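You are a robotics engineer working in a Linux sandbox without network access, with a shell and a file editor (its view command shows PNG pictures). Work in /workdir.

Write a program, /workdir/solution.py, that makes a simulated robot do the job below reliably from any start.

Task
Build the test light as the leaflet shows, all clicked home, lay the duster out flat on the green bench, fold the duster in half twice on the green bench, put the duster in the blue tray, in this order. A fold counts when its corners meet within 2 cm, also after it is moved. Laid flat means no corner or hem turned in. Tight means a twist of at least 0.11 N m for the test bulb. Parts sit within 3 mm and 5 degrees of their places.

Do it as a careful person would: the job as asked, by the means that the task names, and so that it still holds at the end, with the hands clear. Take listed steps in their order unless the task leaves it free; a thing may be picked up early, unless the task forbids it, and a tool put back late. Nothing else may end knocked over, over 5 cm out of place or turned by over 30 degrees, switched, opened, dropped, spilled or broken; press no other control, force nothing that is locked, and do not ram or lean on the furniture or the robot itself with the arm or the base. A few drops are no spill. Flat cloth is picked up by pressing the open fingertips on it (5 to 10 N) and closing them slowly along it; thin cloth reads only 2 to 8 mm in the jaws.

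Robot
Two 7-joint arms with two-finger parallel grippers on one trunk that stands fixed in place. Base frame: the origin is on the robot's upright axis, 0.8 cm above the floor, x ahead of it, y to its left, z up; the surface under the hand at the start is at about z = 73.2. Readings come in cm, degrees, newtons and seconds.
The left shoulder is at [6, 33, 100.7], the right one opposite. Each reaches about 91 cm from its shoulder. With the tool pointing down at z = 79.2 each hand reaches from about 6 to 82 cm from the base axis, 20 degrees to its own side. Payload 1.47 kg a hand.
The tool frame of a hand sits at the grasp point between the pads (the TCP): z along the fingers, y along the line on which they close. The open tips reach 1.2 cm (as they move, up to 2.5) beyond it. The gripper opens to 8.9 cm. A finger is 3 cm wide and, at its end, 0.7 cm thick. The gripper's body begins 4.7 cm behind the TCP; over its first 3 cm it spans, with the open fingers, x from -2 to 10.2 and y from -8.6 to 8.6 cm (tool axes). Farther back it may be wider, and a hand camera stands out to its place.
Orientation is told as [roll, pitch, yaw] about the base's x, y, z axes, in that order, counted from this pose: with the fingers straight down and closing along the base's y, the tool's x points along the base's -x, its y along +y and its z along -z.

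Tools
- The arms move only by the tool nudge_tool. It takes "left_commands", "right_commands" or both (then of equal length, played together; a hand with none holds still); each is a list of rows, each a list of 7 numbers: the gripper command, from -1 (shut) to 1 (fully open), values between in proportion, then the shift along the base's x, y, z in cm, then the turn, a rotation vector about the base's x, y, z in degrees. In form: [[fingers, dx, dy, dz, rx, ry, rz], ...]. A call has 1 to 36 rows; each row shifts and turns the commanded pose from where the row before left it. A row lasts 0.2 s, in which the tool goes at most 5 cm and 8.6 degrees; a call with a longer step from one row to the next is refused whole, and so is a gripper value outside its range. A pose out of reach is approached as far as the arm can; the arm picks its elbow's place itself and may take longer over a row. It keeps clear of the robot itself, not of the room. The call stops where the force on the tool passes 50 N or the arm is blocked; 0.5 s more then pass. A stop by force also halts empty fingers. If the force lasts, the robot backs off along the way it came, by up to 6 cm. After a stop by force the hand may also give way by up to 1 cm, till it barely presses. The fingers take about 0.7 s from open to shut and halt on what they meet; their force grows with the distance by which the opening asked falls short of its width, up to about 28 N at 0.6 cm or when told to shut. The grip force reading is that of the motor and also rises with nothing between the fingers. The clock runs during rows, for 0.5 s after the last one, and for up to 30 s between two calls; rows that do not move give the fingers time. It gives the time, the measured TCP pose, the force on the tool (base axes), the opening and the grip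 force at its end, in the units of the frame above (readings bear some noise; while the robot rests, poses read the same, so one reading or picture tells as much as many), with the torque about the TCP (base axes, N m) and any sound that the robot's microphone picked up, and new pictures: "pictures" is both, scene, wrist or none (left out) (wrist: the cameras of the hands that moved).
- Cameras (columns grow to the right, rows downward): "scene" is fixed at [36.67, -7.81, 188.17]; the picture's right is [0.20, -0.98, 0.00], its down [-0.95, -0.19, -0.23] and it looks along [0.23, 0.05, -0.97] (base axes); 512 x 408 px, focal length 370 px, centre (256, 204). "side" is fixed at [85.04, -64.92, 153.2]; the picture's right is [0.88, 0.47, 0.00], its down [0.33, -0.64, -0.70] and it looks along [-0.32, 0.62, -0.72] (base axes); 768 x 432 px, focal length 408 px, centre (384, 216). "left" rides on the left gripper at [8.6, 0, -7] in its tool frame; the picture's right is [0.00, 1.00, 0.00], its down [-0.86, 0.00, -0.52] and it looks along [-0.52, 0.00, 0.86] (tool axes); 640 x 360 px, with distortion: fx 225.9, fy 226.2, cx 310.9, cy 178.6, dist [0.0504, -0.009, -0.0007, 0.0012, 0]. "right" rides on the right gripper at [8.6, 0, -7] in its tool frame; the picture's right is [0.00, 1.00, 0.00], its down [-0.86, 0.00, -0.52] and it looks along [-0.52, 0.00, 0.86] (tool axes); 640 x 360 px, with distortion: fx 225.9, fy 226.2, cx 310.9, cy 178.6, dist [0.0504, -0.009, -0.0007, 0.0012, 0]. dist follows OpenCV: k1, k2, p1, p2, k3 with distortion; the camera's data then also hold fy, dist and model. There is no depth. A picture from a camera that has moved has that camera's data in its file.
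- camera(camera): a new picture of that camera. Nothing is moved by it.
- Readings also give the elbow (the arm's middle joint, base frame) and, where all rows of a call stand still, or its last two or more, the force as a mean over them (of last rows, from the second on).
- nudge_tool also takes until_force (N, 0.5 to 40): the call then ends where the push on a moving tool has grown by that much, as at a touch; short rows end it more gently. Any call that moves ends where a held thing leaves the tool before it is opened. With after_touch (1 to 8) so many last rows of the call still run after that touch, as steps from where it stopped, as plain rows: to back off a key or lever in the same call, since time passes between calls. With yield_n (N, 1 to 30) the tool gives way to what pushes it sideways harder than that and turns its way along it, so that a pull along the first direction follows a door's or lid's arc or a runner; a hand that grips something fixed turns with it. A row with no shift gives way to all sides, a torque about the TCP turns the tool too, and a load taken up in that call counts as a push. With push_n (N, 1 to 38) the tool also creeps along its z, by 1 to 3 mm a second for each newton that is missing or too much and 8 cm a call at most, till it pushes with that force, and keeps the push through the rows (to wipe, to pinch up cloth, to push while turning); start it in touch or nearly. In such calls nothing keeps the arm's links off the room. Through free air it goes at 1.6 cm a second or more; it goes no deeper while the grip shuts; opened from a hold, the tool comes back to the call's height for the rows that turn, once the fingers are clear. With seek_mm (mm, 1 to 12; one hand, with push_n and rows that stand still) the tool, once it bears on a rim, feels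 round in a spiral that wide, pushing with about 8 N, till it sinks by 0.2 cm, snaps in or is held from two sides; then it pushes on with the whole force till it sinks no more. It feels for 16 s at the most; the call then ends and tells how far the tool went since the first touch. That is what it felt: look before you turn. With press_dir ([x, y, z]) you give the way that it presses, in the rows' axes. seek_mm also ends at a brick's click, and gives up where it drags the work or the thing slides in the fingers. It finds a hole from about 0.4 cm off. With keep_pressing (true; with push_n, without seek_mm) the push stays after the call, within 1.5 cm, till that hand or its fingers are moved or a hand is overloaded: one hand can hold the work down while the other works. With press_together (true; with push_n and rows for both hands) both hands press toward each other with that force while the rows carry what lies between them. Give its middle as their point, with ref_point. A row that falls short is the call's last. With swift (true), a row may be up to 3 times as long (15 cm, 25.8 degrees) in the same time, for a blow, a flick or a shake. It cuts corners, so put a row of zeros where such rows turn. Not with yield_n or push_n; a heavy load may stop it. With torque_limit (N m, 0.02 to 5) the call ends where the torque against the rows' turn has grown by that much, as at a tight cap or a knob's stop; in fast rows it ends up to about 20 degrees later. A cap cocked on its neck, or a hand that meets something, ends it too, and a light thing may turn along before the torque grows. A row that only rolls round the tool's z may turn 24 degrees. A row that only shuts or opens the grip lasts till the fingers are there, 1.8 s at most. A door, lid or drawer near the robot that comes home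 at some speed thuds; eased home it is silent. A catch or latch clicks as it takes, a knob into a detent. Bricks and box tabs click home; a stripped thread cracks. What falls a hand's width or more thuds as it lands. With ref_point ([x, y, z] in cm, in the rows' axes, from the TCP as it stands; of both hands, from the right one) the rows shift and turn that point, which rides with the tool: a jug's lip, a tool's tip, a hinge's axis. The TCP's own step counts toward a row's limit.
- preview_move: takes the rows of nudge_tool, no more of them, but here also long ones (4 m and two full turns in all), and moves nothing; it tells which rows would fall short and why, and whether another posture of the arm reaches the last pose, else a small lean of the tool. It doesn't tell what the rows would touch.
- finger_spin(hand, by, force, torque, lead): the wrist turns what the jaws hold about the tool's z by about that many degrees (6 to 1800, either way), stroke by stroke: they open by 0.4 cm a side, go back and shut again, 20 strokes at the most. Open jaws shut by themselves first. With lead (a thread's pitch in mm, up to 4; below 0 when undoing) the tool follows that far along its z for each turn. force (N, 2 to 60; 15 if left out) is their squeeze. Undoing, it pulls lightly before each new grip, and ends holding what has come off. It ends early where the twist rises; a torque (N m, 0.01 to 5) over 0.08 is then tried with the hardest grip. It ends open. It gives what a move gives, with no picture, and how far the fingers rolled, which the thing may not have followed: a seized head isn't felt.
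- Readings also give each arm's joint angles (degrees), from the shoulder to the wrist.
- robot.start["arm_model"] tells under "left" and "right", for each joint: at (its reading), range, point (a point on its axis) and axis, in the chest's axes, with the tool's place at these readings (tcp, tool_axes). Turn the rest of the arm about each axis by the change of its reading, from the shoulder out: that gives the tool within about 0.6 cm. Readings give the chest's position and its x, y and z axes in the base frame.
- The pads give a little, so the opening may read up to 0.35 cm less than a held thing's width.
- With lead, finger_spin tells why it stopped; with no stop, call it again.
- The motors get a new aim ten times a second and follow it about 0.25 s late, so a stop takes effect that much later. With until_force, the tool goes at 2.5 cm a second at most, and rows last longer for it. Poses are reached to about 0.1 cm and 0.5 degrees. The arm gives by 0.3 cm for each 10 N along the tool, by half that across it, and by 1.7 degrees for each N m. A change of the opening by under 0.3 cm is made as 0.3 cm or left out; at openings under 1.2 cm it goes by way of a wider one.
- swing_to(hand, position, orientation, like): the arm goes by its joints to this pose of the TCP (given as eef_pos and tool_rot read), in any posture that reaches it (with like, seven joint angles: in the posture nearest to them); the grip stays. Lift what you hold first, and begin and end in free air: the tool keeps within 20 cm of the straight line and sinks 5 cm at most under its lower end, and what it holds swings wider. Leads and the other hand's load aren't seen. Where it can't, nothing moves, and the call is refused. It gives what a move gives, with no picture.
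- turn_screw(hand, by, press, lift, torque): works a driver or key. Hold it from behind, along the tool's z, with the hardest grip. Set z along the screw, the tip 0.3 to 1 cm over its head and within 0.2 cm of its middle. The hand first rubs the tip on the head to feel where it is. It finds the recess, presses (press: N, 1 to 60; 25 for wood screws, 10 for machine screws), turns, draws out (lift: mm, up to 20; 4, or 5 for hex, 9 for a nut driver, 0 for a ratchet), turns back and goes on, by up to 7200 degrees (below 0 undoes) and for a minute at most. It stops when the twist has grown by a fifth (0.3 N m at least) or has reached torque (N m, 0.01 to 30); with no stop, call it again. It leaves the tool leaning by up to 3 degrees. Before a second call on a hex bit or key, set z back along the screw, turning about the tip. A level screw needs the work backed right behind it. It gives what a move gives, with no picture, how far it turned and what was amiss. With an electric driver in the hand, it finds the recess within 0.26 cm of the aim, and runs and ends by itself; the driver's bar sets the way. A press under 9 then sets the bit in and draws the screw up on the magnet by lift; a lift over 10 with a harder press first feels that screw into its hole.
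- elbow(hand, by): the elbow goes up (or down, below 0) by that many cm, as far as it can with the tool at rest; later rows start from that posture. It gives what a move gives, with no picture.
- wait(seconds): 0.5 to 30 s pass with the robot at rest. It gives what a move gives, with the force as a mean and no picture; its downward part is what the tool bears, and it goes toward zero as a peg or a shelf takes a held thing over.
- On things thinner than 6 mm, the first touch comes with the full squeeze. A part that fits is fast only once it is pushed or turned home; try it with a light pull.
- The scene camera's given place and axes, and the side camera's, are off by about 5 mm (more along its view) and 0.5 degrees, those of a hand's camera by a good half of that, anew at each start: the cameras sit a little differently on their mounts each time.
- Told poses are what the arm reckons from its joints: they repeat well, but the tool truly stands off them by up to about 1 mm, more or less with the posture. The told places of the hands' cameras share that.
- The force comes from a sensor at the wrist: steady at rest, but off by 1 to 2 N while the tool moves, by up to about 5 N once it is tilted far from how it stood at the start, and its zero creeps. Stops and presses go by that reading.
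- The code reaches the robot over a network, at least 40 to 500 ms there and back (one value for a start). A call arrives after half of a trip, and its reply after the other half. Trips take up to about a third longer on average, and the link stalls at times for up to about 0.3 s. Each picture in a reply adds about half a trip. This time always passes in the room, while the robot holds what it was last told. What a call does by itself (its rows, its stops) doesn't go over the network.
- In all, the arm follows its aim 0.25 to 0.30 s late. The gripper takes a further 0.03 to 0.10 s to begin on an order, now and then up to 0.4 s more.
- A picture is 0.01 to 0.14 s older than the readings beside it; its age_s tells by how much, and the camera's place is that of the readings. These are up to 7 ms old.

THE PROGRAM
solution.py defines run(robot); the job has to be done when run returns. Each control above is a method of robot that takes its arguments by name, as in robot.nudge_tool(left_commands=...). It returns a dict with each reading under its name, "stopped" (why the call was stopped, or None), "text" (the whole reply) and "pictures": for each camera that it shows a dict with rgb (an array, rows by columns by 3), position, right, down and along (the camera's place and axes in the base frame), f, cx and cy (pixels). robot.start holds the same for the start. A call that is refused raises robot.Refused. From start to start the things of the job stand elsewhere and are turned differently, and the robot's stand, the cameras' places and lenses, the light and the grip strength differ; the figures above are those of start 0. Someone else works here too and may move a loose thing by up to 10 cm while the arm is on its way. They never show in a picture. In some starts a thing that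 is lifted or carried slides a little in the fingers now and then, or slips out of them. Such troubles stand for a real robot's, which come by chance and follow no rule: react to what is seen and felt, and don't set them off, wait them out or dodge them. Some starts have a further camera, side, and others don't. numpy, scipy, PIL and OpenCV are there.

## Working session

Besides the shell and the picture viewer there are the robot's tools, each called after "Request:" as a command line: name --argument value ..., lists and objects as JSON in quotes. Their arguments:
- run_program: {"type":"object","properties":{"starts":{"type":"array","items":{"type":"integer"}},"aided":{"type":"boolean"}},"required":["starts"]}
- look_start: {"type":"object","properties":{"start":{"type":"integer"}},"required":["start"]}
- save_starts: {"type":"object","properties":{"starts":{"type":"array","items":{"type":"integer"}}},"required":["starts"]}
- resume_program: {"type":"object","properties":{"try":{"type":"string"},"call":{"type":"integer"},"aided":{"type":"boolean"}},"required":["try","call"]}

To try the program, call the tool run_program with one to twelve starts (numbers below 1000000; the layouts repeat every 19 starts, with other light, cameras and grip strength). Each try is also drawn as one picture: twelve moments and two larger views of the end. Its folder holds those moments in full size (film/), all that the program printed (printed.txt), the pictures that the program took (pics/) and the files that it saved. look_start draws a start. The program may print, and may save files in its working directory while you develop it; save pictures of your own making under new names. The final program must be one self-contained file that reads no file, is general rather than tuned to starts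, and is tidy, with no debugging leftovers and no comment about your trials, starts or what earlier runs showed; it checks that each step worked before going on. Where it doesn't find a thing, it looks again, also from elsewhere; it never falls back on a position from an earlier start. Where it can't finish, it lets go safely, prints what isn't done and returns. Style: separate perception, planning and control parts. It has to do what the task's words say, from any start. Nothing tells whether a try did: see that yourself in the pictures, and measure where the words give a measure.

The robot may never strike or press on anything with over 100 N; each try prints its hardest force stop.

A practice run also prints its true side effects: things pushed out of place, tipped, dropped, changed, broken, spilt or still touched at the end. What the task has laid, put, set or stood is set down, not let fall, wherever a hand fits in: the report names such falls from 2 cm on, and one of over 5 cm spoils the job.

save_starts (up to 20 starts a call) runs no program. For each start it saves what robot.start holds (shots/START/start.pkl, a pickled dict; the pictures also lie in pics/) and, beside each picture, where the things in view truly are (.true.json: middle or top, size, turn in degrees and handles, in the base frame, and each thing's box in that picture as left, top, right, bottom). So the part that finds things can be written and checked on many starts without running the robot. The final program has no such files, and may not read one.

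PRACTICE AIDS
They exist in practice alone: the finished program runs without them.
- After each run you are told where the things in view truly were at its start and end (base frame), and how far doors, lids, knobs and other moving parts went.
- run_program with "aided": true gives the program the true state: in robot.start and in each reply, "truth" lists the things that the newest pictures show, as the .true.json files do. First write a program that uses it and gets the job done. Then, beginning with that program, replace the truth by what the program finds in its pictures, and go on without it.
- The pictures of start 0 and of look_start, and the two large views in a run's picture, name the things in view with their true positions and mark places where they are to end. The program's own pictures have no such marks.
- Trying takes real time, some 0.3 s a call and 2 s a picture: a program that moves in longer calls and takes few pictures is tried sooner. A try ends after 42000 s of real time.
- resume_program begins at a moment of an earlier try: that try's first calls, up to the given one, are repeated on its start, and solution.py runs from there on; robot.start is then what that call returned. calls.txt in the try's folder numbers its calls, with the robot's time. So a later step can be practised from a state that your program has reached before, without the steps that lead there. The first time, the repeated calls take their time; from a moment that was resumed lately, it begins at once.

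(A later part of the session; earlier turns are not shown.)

```bash
cd /workdir && diff -r /tmp/src_180 src; cat src/55_fold.py; cat dev/v.py; cat dev/x1.py
```

```text
diff -r /tmp/src_180/10_models.py src/10_models.py
5c5
< TIME_LIMIT = 2700  # Seconds on the robot's clock.
---
> TIME_LIMIT = 3600  # Seconds on the robot's clock.
diff -r /tmp/src_180/30_cloth.py src/30_cloth.py
73c73,76
<     """Whether the duster has the shape that the folds give it; each is the direction in which its crease lies."""
---
>     """Whether the duster has the shape that the folds give it; each is the direction in which its crease lies.
> 
>     It may be narrower than that, since a pleat along a crease doesn't part the corners.
>     """
75c78
<     if abs(duster.area / sizes.prod() - 1) > 0.2:
---
>     if not 0.7 < duster.area / sizes.prod() < 1.2:
78c81
<     return np.median(excess, 1).min() > -2 and excess.max() < 2
---
>     return np.median(excess, 1).min() > -4 and excess.max() < 2
diff -r /tmp/src_180/55_fold.py src/55_fold.py
232c232,235
<         """Both hands let the duster hang from its near corners, lay its lower half down and bring their hem back over it."""
---
>         """Both hands let the duster hang from its near corners, lay its lower half down and bring their hem back over it.
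> 
>         Where an arm's stand leaves no other way, they take the hem so far to the right that the duster brushes the board.
>         """
241,242c244,246
<         for inset, y in itertools.product(CORNER_INSETS, np.linspace(*limits, 3)):
<             start, cost = (self.edge - overhang, y), 5 * (inset - CORNER_INSETS[0])
---
>         starts = [(5 * (inset - CORNER_INSETS[0]) + (y < limits[0]) * (12 + limits[0] - y), inset, (self.edge - overhang, y))
>                   for inset in CORNER_INSETS for y in (*np.linspace(*limits, 3), limits[0] - 4, limits[0] - 9.5)]
>         for cost, inset, start in sorted(starts):
def cloth_poses(space, hand, tips, attitudes, opening, margin=0.5):
    """The easiest poses that bring the fingertips' lowest edge through the points, or None, and their cost.

    `attitudes` offers an azimuth, a lean and a cost for the whole way.
    Off the surface, the hand leans along its arm where that eases its reach.
    """
    best, lowest, easings = None, np.inf, np.array([0, 8, -8, 16, -16, 26, -26, 38, -38])
    leans = easings[:, None, None] * heading(hand.outward(tips)) * (tips[:, 2:] > 1)
    for azimuth, lean, cost in sorted(attitudes, key=lambda offer: offer[2]):
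        if cost >= lowest:
            break
        rotations = np.array([[attitude(azimuth, lean + more) for more in row] for row in leans])
        to_middle = UP * np.abs(rotations[..., 2, :1]) + at_height(lean / max(length(lean), 12), 0)
        poses, chosen = tips_at(tips + PAD_HALF_WIDTH * to_middle, rotations, opening), []
        costs = space.strain(hand, poses.reshape(-1, 4, 4)).reshape(poses.shape[:2]) / 2 + np.abs(easings)[:, None] / 24
        for station in range(len(tips)) if cost + costs.min(0).sum() < lowest else ():
            choice, effort = space.cheapest(poses[:, station, None], costs[:, station], opening, margin, 1.2, lowest - cost)
            if choice is None:
                break
            chosen, cost = chosen + [poses[choice, station]], cost + effort
        if len(chosen) == len(tips):
            best, lowest = np.array(chosen), cost
    return best, lowest


def plan_tug(space, hand, duster, way, goal):
    """Poses that press on the duster's corner that points that way, and drag it as near to the goal as is clear. Or None."""
    liking = duster.points @ unit(way) + 10 * duster.sharpness
    for _ in range(6):
        index = np.argmax(liking)
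        start = duster.points[index] + 1.4 * duster.inward[index]
        liking[length(duster.points - start) < 2.5] = -np.inf
        outward = heading(hand.outward(start))
        attitudes = [(bearing(goal - start) + flip + angle, outward * lean, abs(angle) / 30 + abs(lean) / 8)
                     for flip in (0, 180) for angle in (0, 30, -30, 60, -60, 90) for lean in (0, 12, -12, 24, -24, 36)]
        for share in (1, 0.9, 0.8, 0.6):
            way_along = np.linspace(start, start + share * (goal - start), 6)
            tips = at_height(way_along[[0, *range(6), -1]], [7] + [PRESS_HEIGHT] * 6 + [7])
            poses, _ = cloth_poses(space, hand, tips, attitudes, TUG_OPENING, margin=0.8)
            if poses is not None and space.clearance(hand.way(poses[1], poses[-2], 1), TUG_OPENING).min() > 0.6:
                return poses[[0, 1, -2, -1]]
    return None


def plan_turn(space, hand, middle, places, angle):
    """Poses that press on the duster and slide it through the places, turning it by the angle on the first leg. Or None."""
    course = [*np.linspace(middle, places[0], 5), *places[1:]]
    tips = at_height([middle, *course, places[-1]], [7] + [PRESS_HEIGHT] * len(course) + [7])
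    offers = [tips_at(tips, np.array([attitude(azimuth) for azimuth in azimuths]), TURN_OPENING)
              for azimuths in np.arange(0, 360, 20)[:, None] + np.interp(range(len(tips)), (1, 5), (0, angle))
              if keeps_off_stops(hand, tips, azimuths)]
    choice, _ = space.best(hand, offers, np.zeros(len(offers)), TURN_OPENING, 0.5)
    return None if choice is None else np.delete(offers[choice], (2, 3, 4), 0)


def keeps_off_stops(hand, places, azimuths):
    """Whether the wrist can follow the azimuths through the places without unwinding."""
    return np.ptp(np.round((azimuths - hand.outward(places)) / 360)) == 0


def easiest(plans):
    return min(filter(None, plans), key=lambda plan: plan.cost, default=None)


@dataclass
class Scoop:
    """How a hand takes a hem that juts over the bench's edge, `aside` of its middle, with the camera `facing` left or right.

    The lower finger dips below the edge, meets the hem and turns it up, so that the fingers take all layers by their faces.
    To spare its arm, the hand may dip with a `roll` to the left, and shut with another roll and less of a `lean`.
    Two hands `toe` the hem the way that it is to fall, or its slack middle may flop back.
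    """

    hand: object
    overhang: float
    aside: float
    facing: int
    roll: float
    last_roll: float
    lean: float
    last_lean: float
    toe: float = 0

    OPENINGS, RELEASE = (8.8, 8.8, 8.8, 8.8, 2.6, 1.3, 0, 0), (0, 0, 0, 0, 1.3, 4.2, 4.2)
    LANDING_STYLES = ((18, 30, 0), (32, 30, 0), (11, 30, 0), (14, 24, 0), (14, 24, 12), (14, 24, -12),
                      (11, 18, 0), (32, 18, 0), (11, 18, 12), (11, 18, -12), (7, 12, 0), (4, 6, 0))

    def __post_init__(self):
        self.dip = min(FULL_OPENING * heading(self.lean)[1] - PAD_HALF_WIDTH * abs(heading(self.roll)[1]) - 0.3, 2.3)
        self.cost = ((self.roll ** 2 + self.last_roll ** 2 / 2) / 100 + (25 - self.lean) / 4 + (10 - self.last_lean) / 8
                     + 12 * (2.3 - self.dip) ** 2)

    def poses(self, hem, along, stations, way_up=1, rolls=(), toe=0):
        """The tool poses for stations: the lower fingertip's run from the hem along the duster, its height, lean and opening."""
        runs, heights, leans, openings = np.transpose(stations)[..., None]
        left, rolls = way_up * heading(bearing(along) + 90), [*rolls] + [self.last_roll] * len(runs)
        rotations = np.array([turn(at_height(-way_up * lean * left, 0)) @ attitude(bearing(self.facing * left) + toe, roll * left)
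                              for lean, roll in zip(leans, rolls)])
        across = rotations[:, :, 1] * np.sign(rotations[0, :2, 1] @ along)
        tips = hem + at_height(runs * along + self.aside * left, 0) + heights * UP
        return tips_at(tips + across * openings / 2, rotations, openings)

    def taking(self, hem, along, onward=()):
        """The poses that take the hem and go on through the runs and heights."""
        edge = self.overhang - 0.3
        low = min(self.dip * heading(self.lean)[1], edge) - 0.3
        under = min(edge - low, 0.75)
        runs = -0.8, low, low + under, edge + 0.3, 2.65, 2.9, 3.4, 3.5
        heights = 1.6, -self.dip, min(1.4 * under - self.dip, -1.15), 1.3, 1.3, 1.3, 1.3, 1.4
        stations = zip(runs, heights, [max(self.last_lean, 0), self.lean, self.lean, 14, *[self.last_lean] * 4], self.OPENINGS)
        onward = [(*station, min(self.last_lean, 0), 0) for station in onward]
        return self.poses(hem, along, [*stations, *onward], rolls=[self.roll] * 4)

    def landing(self, hem, along, way_up, early_lean, lean, roll, toe, approach):
        """The poses that come through the runs and heights, lay the hem down and slip out from under it."""
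        runs, heights = (8.3, 4.3, 2.3, 2.1, 0.9, -1.8, -1.1), (8.8, 5, 2.5, 1, 1, 1, 7)
        stations = zip(runs, heights, [0.8 * lean] + [lean] * 5 + [0.7 * lean], self.RELEASE)
        rolls = self.last_roll + np.repeat((0, roll), (len(approach), len(runs)))
        approach = [(*station, early_lean, 0) for station in approach]
        return self.poses(hem, along, [*approach, *stations], way_up, rolls, toe * way_up)

    def landings(self, hem, along, way_up, approach=()):
        """Landings that differ in lean, roll and toe, and their costs. A hem that is to fall to the back can do without toe."""
        styles = [(*style, toe) for style in self.LANDING_STYLES for toe in {self.toe, 0}]
        costs = [(not 0.5 * lean < early < lean) + (30 - lean) ** 2 / 40 + abs(roll) / 12
                 + (toe != self.toe) * (15 if way_up > 0 else 1) for early, lean, roll, toe in styles]
        return [self.landing(hem, along, way_up, *style, approach) for style in styles], np.array(costs)

    def pressing(self, hem, along):
        """The pose in which the fingertips are about to press on the duster beside its hem."""
        lean = min(self.last_lean, 0)
        return self.poses(hem, along, [(self.overhang + 1.3, PRESS_HEIGHT - 2.2 * heading(lean)[1], lean, TUG_OPENING)])[0]


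def keep_apart(scoops):
    """Whether two hands keep clear of each other while they take a hem."""
    lefts, rights = (scoop.taking((0, 0, 0), BACK)[3::4] for scoop in scoops)
    return all(Space(apply(left, GRIPPER_SKIN), np.inf).clearance([right], 0)[0] > 0.5 for left, right in zip(lefts, rights))


@dataclass
class Carry:
    """How the hands take a hem, their way from there, and how they lay the duster down. Each station has a pose for each hand."""

    scoops: list
    taking: np.ndarray
    way: np.ndarray
    landing: np.ndarray
    start: np.ndarray
    hem: np.ndarray
    along: np.ndarray
    way_up: int
    cost: float


class FoldPlanner:
    """Plans the carries that begin at the bench's front edge, where the arms' stands are in the way."""

    def __init__(self, scene, hands):
        self.scene, self.hands, self.edge, self.spaces = scene, hands, scene.low[0], {}
        for hand in hands:
            self.spaces[hand] = scene.space(more=[hand.stands])
            self.spaces[hand].floor, self.spaces[hand].straight_wrist_cost = -0.25, 4

    def room(self, middle, sides):
        """How far a duster with these sides lies from the nearest obstacle."""
        body = grid(middle - np.divide(sides, 2), middle + np.divide(sides, 2), 1)
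        return self.spaces[self.hands[0]].tree.query(at_height(body, 0.5))[0].min()

    def scoops(self, hand, hem, aside=0):
        """The easiest ways for the hand to take a hem whose middle is there: one for each facing and roll."""
        is_far = abs(hem[1] + aside - hand.shoulder[1]) > 50
        ways = itertools.product((1, -1), (0, 10, -10, 17, -17, 24, -24, 30, -30), (25, 20, 17.5, 15), (10, 0, -12))
        offers = [Scoop(hand, self.edge - hem[0], aside, facing, roll, roll * is_far, *leans) for facing, roll, *leans in ways]
        space, takings, found = self.spaces[hand], np.array([offer.taking(at_height(hem, 0), BACK) for offer in offers]), set()
        poses, which = np.unique(takings.reshape(-1, 4, 4), axis=0, return_inverse=True)
        costs = space.strain(hand, poses)[which.reshape(len(offers), -1)].max(1) + [offer.cost for offer in offers]
        for index in np.argsort(costs)[:np.isfinite(costs).sum()]:
            kind = offers[index].facing, offers[index].roll
            if kind not in found and space.clearance(takings[index], FULL_OPENING).min() > 0.3:
                found.add(kind)
                offers[index].cost = costs[index]
                yield offers[index]

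    def best(self, hand, options, costs, opening, roomy=0.6, lowest=np.inf):
        """The cheapest of the options that the hand can follow, and its cost."""
        costs = np.where([keeps_off_stops(hand, poses[:, :3, 3], bearing(poses[:, :3, 0])) for poses in options], costs, np.inf)
        choice, cost = self.spaces[hand].best(hand, options, costs, opening, 0.2, roomy, lowest)
        return (options[0], np.inf) if choice is None else (options[choice], cost)

    def carry(self, scoops, start, along, onward, approach, landings, roomy=0.6):
        """The easiest carry, or None. The runs and heights of `onward` and `approach` lead from the scoops to the landing.

        Each landing offers a place for the hem, the direction in which the duster lies from there, its way up and a cost.
        """
        start, best = at_height(start, 0), None
        rises = [scoop.taking(start, along, onward) for scoop in scoops]
        effort = sum(self.best(scoop.hand, [rise], scoop.cost, FULL_OPENING)[1] for scoop, rise in zip(scoops, rises))
        for hem, way, way_up, cost in sorted(landings, key=lambda landing: landing[3]):
            paths, cost, lowest = [], cost + effort + 1 - way_up * way @ along, best.cost if best else np.inf
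            for scoop, rise in zip(scoops, rises):
                if cost < lowest:
                    falls, costs = scoop.landings(hem, way, way_up, approach)
                    options = [np.concatenate([scoop.hand.way(rise[-1], fall[0], 9, 48)[11:-1:12], fall]) for fall in falls]
                    fall, cost = self.best(scoop.hand, options, cost + costs, Scoop.RELEASE[-1], roomy, lowest)
                    paths.append(np.concatenate([rise, fall[3:]]))
            if cost < lowest:
                legs = np.split(np.stack(paths, 1), [len(Scoop.OPENINGS), -len(Scoop.RELEASE)])
                best = Carry(scoops, *legs, start, hem[:2], way, way_up, cost)
        return best

    def landing(self, carry, offsets):
        """The landing with as much of each hand's offset as keeps it clear."""
        shares, paths = np.array([1, 0.75, 0.5, 0]), []
        for scoop, offset in zip(carry.scoops, offsets):
            hems = at_height(carry.hem + np.outer(shares, offset), 0)
            options, costs = zip(*(scoop.landings(hem, carry.along, carry.way_up) for hem in hems))
            costs = costs + 20 * (1 - shares[:, None]) * length(offset)
            paths.append(self.best(scoop.hand, np.concatenate(options), costs.ravel(), Scoop.RELEASE[-1])[0])
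        return np.stack(paths, 1)

    def putting_back(self, carry):
        """The end of a landing right where the hem was taken, with as much lean as comes easily."""
        paths = []
        for scoop in carry.scoops:
            leans = np.array([scoop.last_lean, 18, 24, 30])
            options = [scoop.landing(carry.start, BACK, 1, lean, lean, 0, 0, ())[3:] for lean in leans]
            paths.append(self.best(scoop.hand, options, (30 - leans) / 6, Scoop.RELEASE[-1])[0])
        return np.stack(paths, 1)

    def first_fold(self, width, overhang):
        """Both hands let the duster hang from its near corners, lay its lower half down and bring their hem back over it.

        Where an arm's stand leaves no other way, they take the hem so far to the right that the duster brushes the board.
        """
        limits = BOARD_SIZE[1] / 2 + width / 2 + 0.8, apply(self.scene.tray, TRAY)[:, 1].min() - width / 2 - 0.8
        hang, landings, carries = DUSTER_SIDE - GRIP_DEPTH, [], []
        approach = np.array([(0, 2.8), (0, 1.5), (4, -0.8), (8, -3.7), (15.5, -12.5)]) + (-HEM_RUN, hang)
        for way_up, depth, aside in itertools.product((1, -1), (10, 13, 16, 20, 24, 28), (0, -2, 2)):
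            middle = np.array([self.edge + depth + way_up, np.mean(limits) + aside])
            if self.room(middle, (width / 2 + 2, width)) > 0.5:
                hem = at_height(middle - way_up * BACK * width / 4, 0)
                landings.append((hem, way_up * BACK, way_up, depth / 8 + abs(aside) + max(self.edge + 8 - hem[0], 0)))
        starts = [(5 * (inset - CORNER_INSETS[0]) + (y < limits[0]) * (12 + limits[0] - y), inset, (self.edge - overhang, y))
                  for inset in CORNER_INSETS for y in (*np.linspace(*limits, 3), limits[0] - 4, limits[0] - 9.5)]
        for cost, inset, start in sorted(starts):
            if any(carry and carry.cost < cost + 5 for carry in carries):
                break
            pairs = itertools.product(self.scoops(self.hands[0], start, width / 2 - inset),
                                      self.scoops(self.hands[1], start, CORNER_INSETS[0] - width / 2))
            for pair in itertools.islice(filter(keep_apart, sorted(pairs, key=lambda pair: pair[0].cost + pair[1].cost)), 2):
                pair[0].toe, pair[1].toe = -25, 25
                offers = [(*landing[:3], landing[3] + cost) for landing in landings]
                carries.append(self.carry(pair, start, BACK, [(7, 4), (12, 10)], approach, offers, roomy=2))
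        return easiest(carries)

    def second_fold(self, ends):
        """One hand takes the strip's near end over to its far end. If that is far off, it draws the strip nearer as it rises."""
        back = unit(ends[0] - ends[1])
        scoops = [scoop for hand in self.hands for scoop in itertools.islice(self.scoops(hand, ends[0]), 2)]
        return easiest(self.carry([scoop], ends[0], -back, [(5.4 - pull / 2, 5), (8.5 - pull, 10), (13.7 - pull, 10.5)], [],
                                  [(at_height(ends[1] + max(pull - 2.3, 0) * back, 0), back, -1, pull ** 2 / 30)])
                       for scoop in scoops for pull in (0, 6, 10, 14))

    def stow(self, ends, aside):
        """The hand beside the tray lays the folded duster in it. Turning it over would shift its layers.

        If the hand reaches that far, it brings the lower end in over the far rim, which keeps it from tucking under.
        """
        tray, size, carries = self.scene.tray, DUSTER_SIDE / 2, []
        scoops = itertools.islice(self.scoops(self.hands[0], ends[0], aside), 2)
        for scoop, (far, cost) in itertools.product(scoops, ((17.5, 0), (size, 6))):
            landings = [(at_height(tray[:2, 3] - (size / 2 - 1.3) * way, TRAY_FLOOR), way, way_up, cost + 8 * (1 - way_up))
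                        for way in heading(bearing(tray[:3, 0]) + np.arange(0, 360, 90)) for way_up in (1, -1)]
            carries.append(self.carry([scoop], ends[0], unit(ends[1] - ends[0]), [(5.4, 5), (9, 10), (size, 17)],
                                      [(far, 17), (far, 12), (far / 2 + 4, 11)], landings))
        return easiest(carries)

    def scooping_place(self, plan, size):
        """Where at the front edge the plan is easiest for a duster of that length, even if it lies a little aside."""
        ys = np.arange(0, self.scene.tray[1, 3], 2)
        places = np.stack([np.full_like(ys, self.edge - THICK_OVERHANG - 0.15 + size / 2), ys], 1)
        are_free = [self.room(place, (size, DUSTER_SIDE / 2)) > 0.7 for place in places]
        carries = [is_free and plan(place + np.outer((-size / 2, size / 2), BACK)) for place, is_free in zip(places, are_free)]
        if not any(carries):
            raise NoWay("there is no room to take it by a hem")
        costs = [carry.cost if carry else 50 if is_free else 100 for carry, is_free in zip(carries, are_free)]
        return places[1 + np.argmin(np.convolve(costs + np.abs(ys - ys.mean()) / 8, (1, 3, 1), "valid"))]


QUIT[0]=False; LIMIT[0]=500
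def run(robot):
    c=load_state(robot,'/workdir/runs/181_start172/c67.state'); S=c.scene; S.fitted=list(KIT); S.poses={p:TIGHT_BULB if p is BULB else p.seat for p in KIT}
    try: Folder(c).finish()
    except Done: pass
    except Exception as e: log('EXC',repr(e),[(f.name,f.lineno) for f in traceback.extract_tb(e.__traceback__) if f.name!='g'][-6:])
LIMIT[0]=1300
def shot(f,tag,z=8):
    L=f.cell.link; F=f.hand.frame; c=np.mean([h.pose[:3,3] for h in f.lay.hands],0)-[0,0,z]; ims=[]
    for cam in ('side','left'):
        try: p=L.robot.camera(camera=cam)['pictures'][cam]; _N[0]+=1
        except L.robot.Refused: _N[0]+=1; ims.append(np.zeros((200,200,3),np.uint8)); continue
        v=View(p,inverse(F)@View.told_pose(p)); n=140 if cam=='side' else 330
        ims.append(cv2.resize(cv2.getRectSubPix(v.rgb[...,::-1].copy(),(n,n),tuple(v.project(c)) if cam=='side' else (311,170)),(200,200),interpolation=cv2.INTER_AREA))
    cv2.imwrite('shot%03d_%s.png'%(_N[0],tag),np.hstack(ims))
class Done(Exception): pass
STOP=9
_l=Folder.look
def look(f):
    d=_l(f); G=gaps(f.hand.frame)
    if len(f.folds)>=STOP or f.folds and not is_folded(d,f.folds): raise Done
    return d
Folder.look=look
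RESUME=None
def vary(k): pass
def run(robot):
    try:
        vary(start_id())
        if robot.start['clock']>1:
            c=load_state(robot,'/workdir/runs/'+RESUME[start_id()]+'.state'); f=Folder.__new__(Folder); f.cell,f.scene,f.hand=c,c.scene,c.left; f.misses=0; f.is_hem_bent=False; f.__dict__.update(c.folder)
            f.finish()
        else: c=Workcell(Link(robot)); c.find_bench(); c.use(c.right); Folder(c).finish()
    except Done: pass
    except Exception as e: log('EXC',repr(e),[(f.name,f.lineno) for f in traceback.extract_tb(e.__traceback__) if f.name!='g'][-6:])
QUIT=[True]
_lg=Hand.let_go
def lg(h):
    if QUIT[0]: raise Done
    _lg(h)
Hand.let_go=lg
```

```bash
cd /workdir && cat dev/ed.py && cat dev/st.py && cat dev/fold1.py && cat f1.sh && cat src/80_duster.py
```

```text
def sub(f,a,b,n=1):
    f='/workdir/src/'+f if not '/' in f else f
    import glob; f=glob.glob(f+'*')[0]
    s=open(f).read(); assert s.count(a)>=1,(f,a); open(f,'w').write(s.replace(a,b) if n==0 else s.replace(a,b,n))
def block(f,start,end,new):
    """replace from the line holding `start` up to (not including) the text `end` (None: end of file)"""
    import glob; f=glob.glob('/workdir/src/'+f+'*')[0]
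    s=open(f).read(); i=s.index(start); j=len(s) if end is None else s.index(end,i+len(start)); open(f,'w').write(s[:i]+new+s[j:])
import sys; sys.path.insert(0,'dev')
from lib import *
def state(path):
    k=int(path.split('start')[1].split('/')[0]); f='shots/%d/start.pkl'%k
    class R: start=pickle.load(open(f if os.path.exists(f) else 'shots/%d/start.pkl'%(k%19),'rb'))
    c=Workcell(Link(R)); d=pickle.load(open('runs/'+path+'.state','rb'))
    for h,x in zip(c.hands,d['hands']): h.frame,h.mount,h.told_mount,h.is_calibrated,h.asked=x
    S=c.scene=Scene.__new__(Scene); S.low,S.high,S.clutter=d['low'],d['high'],d['clutter']; S.poses={KIT[i]:P for i,P in d['poses'].items()}; S.fitted=[KIT[i] for i in d['fitted']]; S.tray=d['tray']
    return c,S
def ds(c): return '---' if not c else ' '.join('%s%s%d,%d/%d,%d>%d%s'%(s.hand.side[0],'+-'[s.facing<0],s.roll,s.last_roll,s.lean,s.last_lean,round(np.degrees(np.arctan2(p[:2,2]@c.along,-p[2,2]))),'r'*int(abs(abs(np.degrees(np.arcsin(p[:2,2]@heading(bearing(c.along)+90))))-abs(s.last_roll))>5)) for s,p in zip(c.scoops,c.landing[-2]))+' %.0f,%.0f w%.0f c%.0f'%(*c.hem,bearing(c.along),c.cost)
import os; import sys; sys.path.insert(0,'dev'); from fold0 import *
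def ds(c): return '---' if not c else ' '.join('%s%s%d,%d/%d,%d>%d%s'%(s.hand.side[0],'+-'[s.facing<0],s.roll,s.last_roll,s.lean,s.last_lean,round(np.degrees(np.arctan2(p[:2,2]@c.along,-p[2,2]))),'r'*int(abs(abs(np.degrees(np.arcsin(p[:2,2]@heading(bearing(c.along)+90))))-abs(s.last_roll))>5)) for s,p in zip(c.scoops,c.landing[-2]))+' %.0f,%.0f w%.0f c%.0f'%(*c.hem,bearing(c.along),c.cost)
def real(k):
    C,S=setup(k%19); F=sorted(glob.glob('runs/12[03]_start%d/c*.state'%k)+glob.glob('runs/135_start%d/c*.state'%(k+38))) if k<19 else sorted(glob.glob('runs/*_start%d/c[0-9][0-9][0-9].state'%k))[:1]
    if F:
        d=pickle.load(open(F[-1],'rb')); S.low,S.high,S.clutter,S.tray=d['low'],d['high'],d['clutter'],d['tray']; S.high[1]=68
        for h,x in zip(C.hands,d['hands']): h.frame=x[0]
    S.high[1]=68; return C,S
if __name__=='__main__':
  for k in map(int,sys.argv[1:]):
    C,S=real(k); t=time.time(); P=FoldPlanner(S,C.hands); o=[ds(P.first_fold(27.4,1.45))+' %.0fs'%(time.time()-t)]
    for plan,size in ((P.second_fold,27.2),(lambda e:P.stow(e,3.5),13.6),(lambda e:P.stow(e,-3.5),13.6))[:int(os.environ.get("N",3))]:
        t=time.time(); p=P.scooping_place(plan,size); o.append('y%.0f %s %.0fs'%(p[1],ds(plan(p+np.outer((-size/2,size/2),BACK))),time.time()-t))
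    print('%2d'%k,' | '.join(o),flush=True)
./build.sh; (python dev/fold1.py 0 1 2 3 4 5 6 7 8 > /tmp/a.txt & python dev/fold1.py 9 10 11 12 13 14 15 16 17 18 > /tmp/b.txt; wait); cat /tmp/a.txt /tmp/b.txt
class Folder:
    """Lays the duster out flat, folds it twice and puts it in the tray. It looks at the duster before each step."""

    TUGS = np.array([(1, 1), (-1, -1), (1, -1), (-1, 1)])

    def __init__(self, cell):
        self.cell, self.scene, self.hand, self.planner = cell, cell.scene, cell.use(cell.left), None
        self.folds, self.tugs, self.misses, self.is_hem_bent = [], 0, 0, False
        self.survey()
        self.place = self.last_seen = np.array([self.scene.low[0] + 21, (self.scene.tray[1, 3] - 1) / 2])

    def survey(self):
        """Looks over the bench between the board and the wall."""
        views, wall = [], self.scene.high[1]
        for x, y in ((0, 8), (14, 27), (-10, 30), (-3, wall - 15), (8, wall - 20), (-12, wall - 20)):
            try:
                views.append(self.cell.look(self.hand, slab(24, 24, 0, 1) + (x, y, 0), 34))
                if len(views) > 3:
                    return self.scene.update_duster_side(views)
            except Mishap as mishap:
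                print(f"Looking for the tray: {mishap}.")
        raise Failure("the blue tray is nowhere to be seen")

    def find_tray(self):
        """Looks for the tray where it was, and else all over."""
        try:
            self.scene.update_tray([self.cell.look(self.hand, apply(self.scene.tray, TRAY * 1.15), 32)])
        except Mishap:
            self.survey()

    def finish(self):
        """Takes whichever step the duster needs next. If no way is found for one, the bench is looked over anew."""
        dead_ends = 0
        for _ in self.cell.rounds(45):
            try:
                duster, self.planner = self.look(), FoldPlanner(self.scene, self.cell.hands)
                if len(self.folds) == 2 and self.is_stowed(duster):
                    return
                while self.folds and not is_folded(duster, self.folds):
                    self.folds.pop()
                if not self.folds and not is_flat(duster, allowance=self.tugs > 11):
                    self.spread(duster)
                else:
                    (self.fold_first, self.fold_second, self.stow)[len(self.folds)](duster)
            except Mishap as mishap:
                print(f"The duster: {mishap}; looking again.")
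                for hand in self.cell.hands:
                    hand.let_go()
                if isinstance(mishap, NoWay):
                    dead_ends += 1
                    if dead_ends > 7:
                        break
                    self.survey()
        raise Failure("the duster won't take its shape")

    def is_in_tray(self, places):
        return np.abs(apply(inverse(self.scene.tray), at_height(places, 0))).max() < TRAY_SIDE / 2

    def is_stowed(self, duster):
        """Whether the duster lies in the tray. There it can't be put right, since the tray would slide along with it."""
        self.find_tray()
        if self.is_in_tray(duster.middle) and not (self.is_in_tray(duster.points) and is_folded(duster, self.folds)):
            print("The duster is in the tray, but it doesn't lie neatly.")
        return self.is_in_tray(duster.middle)

    def level(self):
        """The height of the duster's outline."""
        return 0.15 + 0.2 * len(self.folds) + TRAY_FLOOR * self.is_in_tray(self.last_seen)

    def look(self):
        """The duster's whole outline, from above the place where it should be or else from wherever it is found."""
        hand, side = self.cell.use(self.hand), (34, 30, 19)[len(self.folds)]
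        elsewhere = iter([self.place, self.scene.tray[:2, 3], (10, 10), (-10, 10), (15, 40)])
        area, views = slab(side, side, 0, 0) + at_height(self.last_seen, 0), []
        for _ in range(9):
            views.append(self.cell.look(hand, area, 5 + side))
            duster = Outline.find(views, "yellow", self.level(), (self.scene.low[0] - 4, -10), (30, self.scene.high[1]))
            if not duster:
                area = slab(side, side, 0, 0) + at_height(next(elsewhere, self.place), 0)
            elif len(duster.hidden):
                area = at_height(duster.hidden[::8, None] + 2 * self.TUGS, 0).reshape(-1, 3)
            else:
                self.last_seen = duster.middle
                return duster
        raise Failure("the duster is nowhere to be seen")

    def check_unmoved(self, hand, duster):
        hand.rest()
        if not duster.is_seen_in(hand.view(), "yellow"):
            raise Mishap("it has moved")

    def spread(self, duster):
        """Drags the next corner out; what trails behind it is drawn flat. If that won't do, it is draped in between."""
        space, way = self.scene.space(more=[self.hand.stands]), self.TUGS[self.tugs % 4]
        self.tugs += 1
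        if self.tugs > 5 and self.tugs % 5 == 2:
            self.drape(space, duster)
        else:
            goal = np.maximum(self.place + way * (16.5, 13.5), self.scene.low + 1.7)
            self.hand.drag(space, plan_tug(space, self.hand, duster, way, goal), TUG_OPENING)
        self.last_seen = self.place

    def drape(self, space, duster):
        """Slides the bluntest corner out over the bench's front edge, where it falls open, and back.

        A hand that has too little room there presses on the duster farther back than its middle.
        """
        corner = bearing(min(duster.corners().reshape(4, 2) - duster.middle, key=length))
        places = np.array([self.place - (6, 0), (self.scene.low[0] + 5, self.place[1]), self.place])
        for back, angle in itertools.product((0, 4, 8), sorted(wrap(np.array([135, -135]) - corner), key=abs)):
            poses = plan_turn(space, self.hand, duster.middle + back * heading(-angle), places + back * BACK, angle)
            if poses is not None:
                break
        self.hand.drag(space, poses, TURN_OPENING)

    def fold_first(self, duster):
        """Both hands drag the flat duster to the front edge, lift it and swing it along so briskly that its lower end trails."""
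        near = duster.corners()[0]
        carry = self.planner.first_fold(length(near[0] - near[1]), THIN_OVERHANG + (0, -0.25, 0.25)[self.misses % 3])
        if not carry:
            raise NoWay("the hands can't reach its corners")
        team, self.cell.parked = Team(*self.cell.hands), []
        presses = [scoop.pressing(at_height(near.mean(0), 0), heading(bearing(near[0] - near[1]) - 90)) for scoop in carry.scoops]
        for hand, pose in zip(team.hands, presses):
            hand.travel(self.scene.space(), raised(pose, 4), TUG_OPENING)
        self.check_unmoved(self.hand, duster)
        team.slide([presses, [scoop.pressing(carry.start, BACK) for scoop in carry.scoops]])
        team.move(raised(team.poses, 2.5))
        team.move(carry.taking[0], opening=FULL_OPENING)
        self.take_hem(team, carry)
        team.move(*carry.way[:-3], step=2.5)
        team.move(*carry.way[-3:-1], step=4.99)
        team.move(carry.way[-1], step=1.8)
        offsets = self.find_hem(team, carry, DUSTER_SIDE)
        skew = (offsets[0] - offsets[1]) @ carry.along / DUSTER_SIDE
        self.fold_over(team, carry, [offsets.mean(0) - (0, 0.2) + scoop.aside * skew * carry.along for scoop in carry.scoops])

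    def fold_second(self, duster):
        lengthwise = duster.axes(self.folds[0])[1]
        carry = self.prepare(duster, self.planner.second_fold, self.handiest([lengthwise, -lengthwise]))
        if carry:
            team = self.pick_up(duster, carry)
            offset = self.find_hem(team, carry, DUSTER_SIDE / 2).mean(0)
            self.fold_over(team, carry, [offset + 0.25 * carry.along - (0, np.clip(offset[1] / 2, -0.3, 0.3))])

    def stow(self, duster):
        """Carries the duster by a hem, near the four corners so that they stay together."""
        self.planner, way = FoldPlanner(self.scene, self.cell.hands), self.handiest([duster.axes(fold)[0] for fold in self.folds])
        aside = -STOW_ASIDE * np.sign(sum(self.folds) @ duster.axes(way)[1])
        carry = self.prepare(duster, lambda ends: self.planner.stow(ends, aside), way)
        if carry:
            team = self.pick_up(duster, carry)
            self.last_seen = self.scene.tray[:2, 3]
            team.glide(carry.landing, Scoop.RELEASE, 1.4)

    def handiest(self, ways):
        """The one of the duster's directions that is to point to the back. A hem that was caught badly is turned away."""
        return max(ways, key=lambda way: way[0] - 3 * (self.is_hem_bent and way[0] > 0.8))

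    def prepare(self, duster, plan, way):
        """The planned carry, if a hem juts over the front edge and the way points to the back.

        Else the duster is turned where there is room for that, and slid to the edge.
        """
        angle, ends = -bearing(way), duster.ends(way, FOLDED_LENGTHS[len(self.folds) - 1])
        carry = abs(angle) < 5 and -0.4 < self.planner.edge - ends[0, 0] - THICK_OVERHANG < 0.7 and plan(ends)
        if not carry:
            space, place = self.scene.space(), self.planner.scooping_place(plan, length(ends[1] - ends[0]))
            is_close = abs(angle) < 10 and abs(duster.middle[1] - place[1]) < 4
            places = [place] if is_close else [(place[0] + 4, self.place[1]), place + (3, 0), place]
            self.hand.drag(space, plan_turn(space, self.hand, ends.mean(0), places, angle), TURN_OPENING)
            self.folds = [heading(bearing(fold) + angle) for fold in self.folds]
            self.last_seen, self.is_hem_bent = place, False
        return carry

    def pick_up(self, duster, carry):
        hand = self.cell.use(carry.scoops[0].hand)
        hand.travel(self.scene.space(), carry.taking[0, 0], FULL_OPENING)
        self.check_unmoved(hand, duster)
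        self.take_hem(Team(hand), carry)
        Team(hand).move(*carry.way, step=1.8)
        return Team(hand)

    def take_hem(self, team, carry):
        """Scoops the hem up. A grip that misses a layer or bunches the hem is let go, though less readily each time."""
        team.move(carry.taking[1], step=2)
        team.glide(carry.taking[2:], Scoop.OPENINGS[2:], 0.8)
        thin, thick = np.add(GRIP_READINGS[len(self.folds)], self.misses // 2 * np.array([-0.04, 0.1]))
        if not all(max(thin, 0.1) < hand.opening < thick for hand in team.hands):
            self.misses, self.is_hem_bent = self.misses + 1, True
            team.glide(self.planner.putting_back(carry), Scoop.RELEASE[3:], 1.4)
            raise Mishap("its hem wasn't caught well")
        self.misses, self.is_hem_bent = 0, False
        for hand in team.hands:
            hand.raise_elbow()

    @staticmethod
    def find_hem(team, carry, width):
        """How far the left and the right corner of the hem that is on the bench lie from their planned places."""
        team.hands[0].rest()
        views, offsets = [hand.view() for hand in team.hands], []
        for view, side in zip((views[0], views[-1]), heading(bearing(carry.along) + (90, -90)) * np.sign(carry.along[0])):
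            place = carry.hem + side * width / 2
            outline = Outline.find([view], "yellow", 0.15, place - 14, place + 14)
            corner = outline and outline.corner_near(place, side - carry.along)
            if corner is None:
                raise Mishap("it doesn't lie as it should")
            offsets.append(corner - place)
        return np.array(offsets)

    def fold_over(self, team, carry, offsets):
        self.folds.append(carry.along)
        self.last_seen = carry.hem + carry.along * DUSTER_SIDE / 4
        team.glide(self.planner.landing(carry, offsets), Scoop.RELEASE, 1.4)
```

```bash
cd /workdir && python - <<'E'
import sys; sys.path.insert(0,'dev')
from ed import *
sub('55',"(*np.linspace(*limits, 3), limits[0] - 4, limits[0] - 9.5)","(*np.linspace(*limits, 3), limits[0] - 15.5)")
sub('55',"clearance([right], 0)[0] > 0.5","clearance([right], 0)[0] > 0.3")
E
./build.sh dev/trace.py dev/x1.py dev/v.py; ls runs/182_start172 | head -30; python - <<'E'
import sys; sys.path.insert(0,'dev')
from st import *
c,S=state('182_start172/c18')
P=FoldPlanner(S,c.hands)
for w in (27.0,27.4,27.8):
  for o in (1.2,1.45,1.7):
    t=time.time(); k=P.first_fold(w,o); print(w,o,ds(k), k and k.start, round(time.time()-t))
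print(S.low,S.high,S.tray[:2,3],BOARD_SIZE)
E
```

```text
c119.state
c18.state
c56.state
c68.state
c86.state
calls.txt
film
film.png
log.txt
pics
printed.txt
shot030_scoop.png
shot098_scoop.png
solution.py
top00.png
top01.png
top02.png
top03.png
top04.png
v
27.0 1.2 l-24,0/17,-12>30 r-24,0/20,0>30 -7,27 w-180 c56 [-23.7  23.3   0. ] 4
27.0 1.45 l-24,0/17,-12>30 r-24,0/20,0>30 -7,27 w-180 c68 [-23.95  23.3    0.  ] 4
27.0 1.7 l-24,0/17,-12>30 r-24,0/20,0>30 -7,27 w-180 c69 [-24.2  23.3   0. ] 4
27.4 1.2 l-0,0/25,10>30 r+0,0/25,10>24 -7,27 w-180 c37 [-23.7   8.    0. ] 5
27.4 1.45 l-0,0/25,0>30 r+0,0/25,10>24 -7,27 w-180 c37 [-23.95   8.     0.  ] 5
27.4 1.7 l-0,0/25,0>30 r+0,0/25,10>24 -7,27 w-180 c37 [-24.2   8.    0. ] 5
27.8 1.2 l-0,0/25,0>30 r+0,0/25,10>24 -7,27 w-180 c38 [-23.7   8.2   0. ] 5
27.8 1.45 l-0,0/25,0>30 r+0,0/25,10>24 -7,27 w-180 c38 [-23.95   8.2    0.  ] 5
27.8 1.7 l-0,0/25,0>30 r+0,0/25,10>24 -7,27 w-180 c38 [-24.2   8.2   0. ] 5
[-22.5 -60. ] [48.5 68. ] [-2.51 54.56] [ 9.  18.   2.2]
```

```bash
cd /workdir && grep -n "CORNER_INSETS\|GRIPPER_SKIN" src/*.py | head; python - <<'E'
import sys; sys.path.insert(0,'dev')
from st import *
c,S=state('182_start172/c18')
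P=FoldPlanner(S,c.hands)
w=27.2
for y in (2,5,8,10,12):
    s=(P.edge-1.45,y)
    for h,a in zip(c.hands,(1,-1)):
        print(y,h.side,[('+-'[x.facing<0],x.roll,round(x.cost,1)) for x in P.scoops(h,s,a*(w/2-CORNER_INSETS[0]))][:7])
E
```

```text
src/10_models.py:18:CORNER_INSETS = 1.7, 4.5, 7  # How far from its side the flat duster is held; the less the better.
src/10_models.py:147:GRIPPER_SKIN = skin([box(*corners) * [1, side, 1] for corners in gripper_boxes(0) for side in (1, -1)], 1)
src/55_fold.py:138:    return all(Space(apply(left, GRIPPER_SKIN), np.inf).clearance([right], 0)[0] > 0.3 for left, right in zip(lefts, rights))
src/55_fold.py:244:        starts = [(5 * (inset - CORNER_INSETS[0]) + (y < limits[0]) * (12 + limits[0] - y), inset, (self.edge - overhang, y))
src/55_fold.py:245:                  for inset in CORNER_INSETS for y in (*np.linspace(*limits, 3), limits[0] - 15.5)]
src/55_fold.py:250:                                      self.scoops(self.hands[1], start, CORNER_INSETS[0] - width / 2))
2 left [('-', 0, np.float64(0.7)), ('-', 10, np.float64(1.7)), ('-', 17, np.float64(4.8)), ('-', -10, np.float64(6.5)), ('-', 24, np.float64(8.1))]
2 right []
5 left [('-', 0, np.float64(1.3)), ('-', 10, np.float64(2.3)), ('-', 17, np.float64(5.4)), ('-', -10, np.float64(8.2)), ('-', 24, np.float64(8.7))]
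5 right [('+', 0, np.float64(1.2)), ('+', -10, np.float64(2.2)), ('+', -17, np.float64(5.4)), ('+', 10, np.float64(8.2)), ('+', -24, np.float64(8.7))]
8 left [('-', 0, np.float64(2.1)), ('-', 10, np.float64(3.1)), ('-', 17, np.float64(6.2)), ('-', 24, np.float64(9.5))]
8 right [('+', 0, np.float64(0.7)), ('+', -10, np.float64(1.7)), ('+', -17, np.float64(4.8)), ('+', 10, np.float64(6.5)), ('+', -24, np.float64(8.1)), ('+', 17, np.float64(10.1))]
10 left [('-', 10, np.float64(4.1)), ('-', 17, np.float64(7.3)), ('-', 24, np.float64(10.6))]
10 right [('+', 0, np.float64(0.4)), ('+', -10, np.float64(1.4)), ('+', -17, np.float64(4.6)), ('+', 10, np.float64(6.1)), ('+', -24, np.float64(7.9)), ('+', 17, np.float64(9.8))]
12 left [('-', 10, np.float64(5.4)), ('-', 17, np.float64(7.9)), ('-', 24, np.float64(11.2))]
12 right [('+', 0, np.float64(0.2)), ('+', -10, np.float64(1.2)), ('+', -17, np.float64(4.3)), ('+', 10, np.float64(5.7)), ('+', -24, np.float64(7.7)), ('+', 17, np.float64(10.5)), ('+', 24, np.float64(13.8))]
```

Request:
resume_program --try "173_start172" --call 576 --aided true

```text
start 172: the program ran to its end; ended at 1030 s after 49 calls; force stops 0; side effects: none; picture: runs/183_start172/film.png
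truly, at the start (base frame, cm): skirt ring middle [29.2, 4.3, 74.2], turned 155.0 degrees; bulb holder middle [36.5, -14.9, 75.3], turned 42.0 degrees; test bulb middle [60.8, -0.6, 75.2], turned -124.0 degrees; switch module middle [34.4, -6.9, 74.4], turned -50.0 degrees; fuse bridge middle [59.7, -20.1, 74.0], turned -92.0 degrees; pilot neon middle [48.5, 9.2, 74.0], turned 148.0 degrees; probe terminal middle [67.1, -17.6, 74.0], turned -98.0 degrees; duster middle [38.2, 28.9, 74.9], its own corners [[30.1, 32.9, 73.3], [34.1, 25.7, 73.4], [40.7, 24.1, 76.8], [46.3, 36.4, 73.5]], 31% lying open; green bench top [58.4, -21.1, 73.3], turned -86.0 degrees; blue tray top [38.3, 51.1, 73.7], turned -86.0 degrees; solder reel middle [45.8, -34.1, 77.6], turned -86.0 degrees; blue tray middle [38.3, 51.1, 74.7], turned -86.0 degrees; folded beige shorts middle [42.7, -36.8, 75.7], turned -85.0 degrees; folded beige shorts middle [40.9, -38.5, 74.0], turned -87.0 degrees; red tape middle [39.9, -43.0, 77.4], turned -86.0 degrees; leaflet middle [77.3, 10.6, 86.5], turned -91.0 degrees
truly, at the end (base frame, cm): skirt ring middle [44.2, 1.7, 78.2], turned -115.0 degrees; bulb holder middle [44.2, 1.6, 77.5], turned 132.0 degrees; test bulb middle [44.2, 1.6, 81.2], turned 111.0 degrees; switch module middle [44.7, -4.1, 76.6], turned 94.0 degrees; fuse bridge middle [47.0, -9.2, 76.6], turned 94.0 degrees; pilot neon middle [42.9, -7.7, 76.5], turned -85.0 degrees; probe terminal middle [43.1, -10.7, 76.6], turned 125.0 degrees; duster middle [32.7, 18.3, 75.0], its own corners [[32.9, 30.0, 73.3], [29.1, 22.4, 74.4], [29.1, 23.6, 74.0], [40.3, 8.4, 73.4]], 35% lying open; green bench top [58.4, -21.1, 73.3], turned -86.0 degrees; blue tray top [38.3, 51.1, 73.7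], turned -86.0 degrees; red tape middle [39.9, -43.0, 77.4], turned -86.0 degrees; solder reel middle [45.8, -34.1, 77.6], turned -86.0 degrees; folded beige shorts middle [42.7, -36.8, 75.7], turned -85.0 degrees; folded beige shorts middle [40.9, -38.5, 74.0], turned -87.0 degrees; dish middle [64.6, -38.7, 74.4], turned -86.0 degrees; grey shorts middle [50.7, -78.3, 76.6], its own corners (two of the hem, then the upper outer ends) [[46.1, -77.5, 73.4], [47.9, -90.4, 73.4], [58.3, -89.6, 73.8], [59.8, -74.6, 73.5]], the middle of its top edge [53.3, -85.6, 73.4], 18% lying open
The duster: stopped in row 1 (left hand): the arm was blocked (forearm on something outside); the commanded pose is now the measured one; looking again.
```

```bash
cd /workdir && cut -c1-220 runs/183_start172/log.txt | head -60; cat runs/183_start172/calls.txt | cut -c1-150 | tail -50
```

```text
  12 folder #12 [-1.5  26.75] [-2.51 54.5 ] [-22.5 -60. ] [48.5 68. ]
  17 look 172 #18 f0 0.96 v6 1 a0.98 [-5.3 29.2] 
  38   at edge #26 [-23.9  36.6   0.4] [-24.    9.8  -0.1] 4.4 4.9
  40   plan l-24:0/17:-12>30 r-24:0/20:0>30 w-180 c68
  49   scoop #30 l 0.17 0.17 y30 z 3.0 1.4
  53    elbow #32 r [ 49  38  25 101 158 -46  -9]
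  62    #33 SHORT right hand out of reach, approached as far as the arm can: row 11 (row 11: joint 6 at its end (1 is at the shoulder); short by 1.0 cm and 2.0 degrees)
  65    #34 SHORT right hand out of reach, approached as far as the arm can: row 1 (row 1: joint 6 at its end (1 is at the shoulder); short by 1.7 cm and 5.0 degrees)
  80   hem #38 [-7. 27.] [[5.5, -1.8], [5.6, -0.8]] true [[7.1, 12.4, 0.1], [5.8, -14.6, 0.2]] [-5.7 -3.7  4.2] [1.1 0.1 1.1]
  88    # 39 nudge_tool STOPPED stopped in row 1 (left hand): the arm was blocked (forearm on something outside); the commanded pose is now the measured one
  88 PRINT #39 The duster: stopped in row 1 (left hand): the arm was blocked (forearm on something outside); the commanded pose is now the measured one; looking again.
 111 look 172 #45 f1 7.48 v11 0 a0.66 [-8.4 22.3] [13.8  7.5] [17.9 11.1] [[3.3, 6.1, 6.2, -6.9], [-11.5, -3.5, -4.7, 8.9], [0.1, 1.2, 0.8, 0.2]]
576 957.3 s camera
577 958.9 s wait
578 959.0 s camera
579 959.1 s camera
580 959.3 s camera
581 961.1 s swing_to
582 962.2 s wait
583 962.2 s camera
584 963.8 s swing_to
585 964.9 s wait
586 965.0 s camera
587 966.9 s swing_to
588 967.9 s wait
589 968.0 s camera
590 970.4 s swing_to
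591 971.5 s wait
592 971.6 s camera
593 974.3 s swing_to
594 975.4 s wait
595 975.5 s camera
596 977.5 s swing_to
597 978.6 s wait
598 978.7 s camera
599 986.5 s swing_to
600 988.1 s nudge_tool
601 992.0 s swing_to
602 993.6 s nudge_tool
603 994.7 s wait
604 994.7 s camera
605 996.0 s nudge_tool
606 998.6 s nudge_tool
607 999.4 s nudge_tool
608 1001.6 s nudge_tool
609 1003.3 s nudge_tool
610 1006.6 s nudge_tool
611 1006.6 s camera
612 1008.1 s elbow
613 1010.9 s nudge_tool
614 1011.8 s nudge_tool
615 1014.2 s nudge_tool
616 1015.2 s wait
617 1015.3 s camera
618 1015.5 s camera
619 1018.6 s nudge_tool
620 1019.7 s nudge_tool
621 1025.1 s swing_to
622 1026.9 s swing_to
623 1028.5 s nudge_tool
624 1029.6 s wait
625 1029.7 s camera
```

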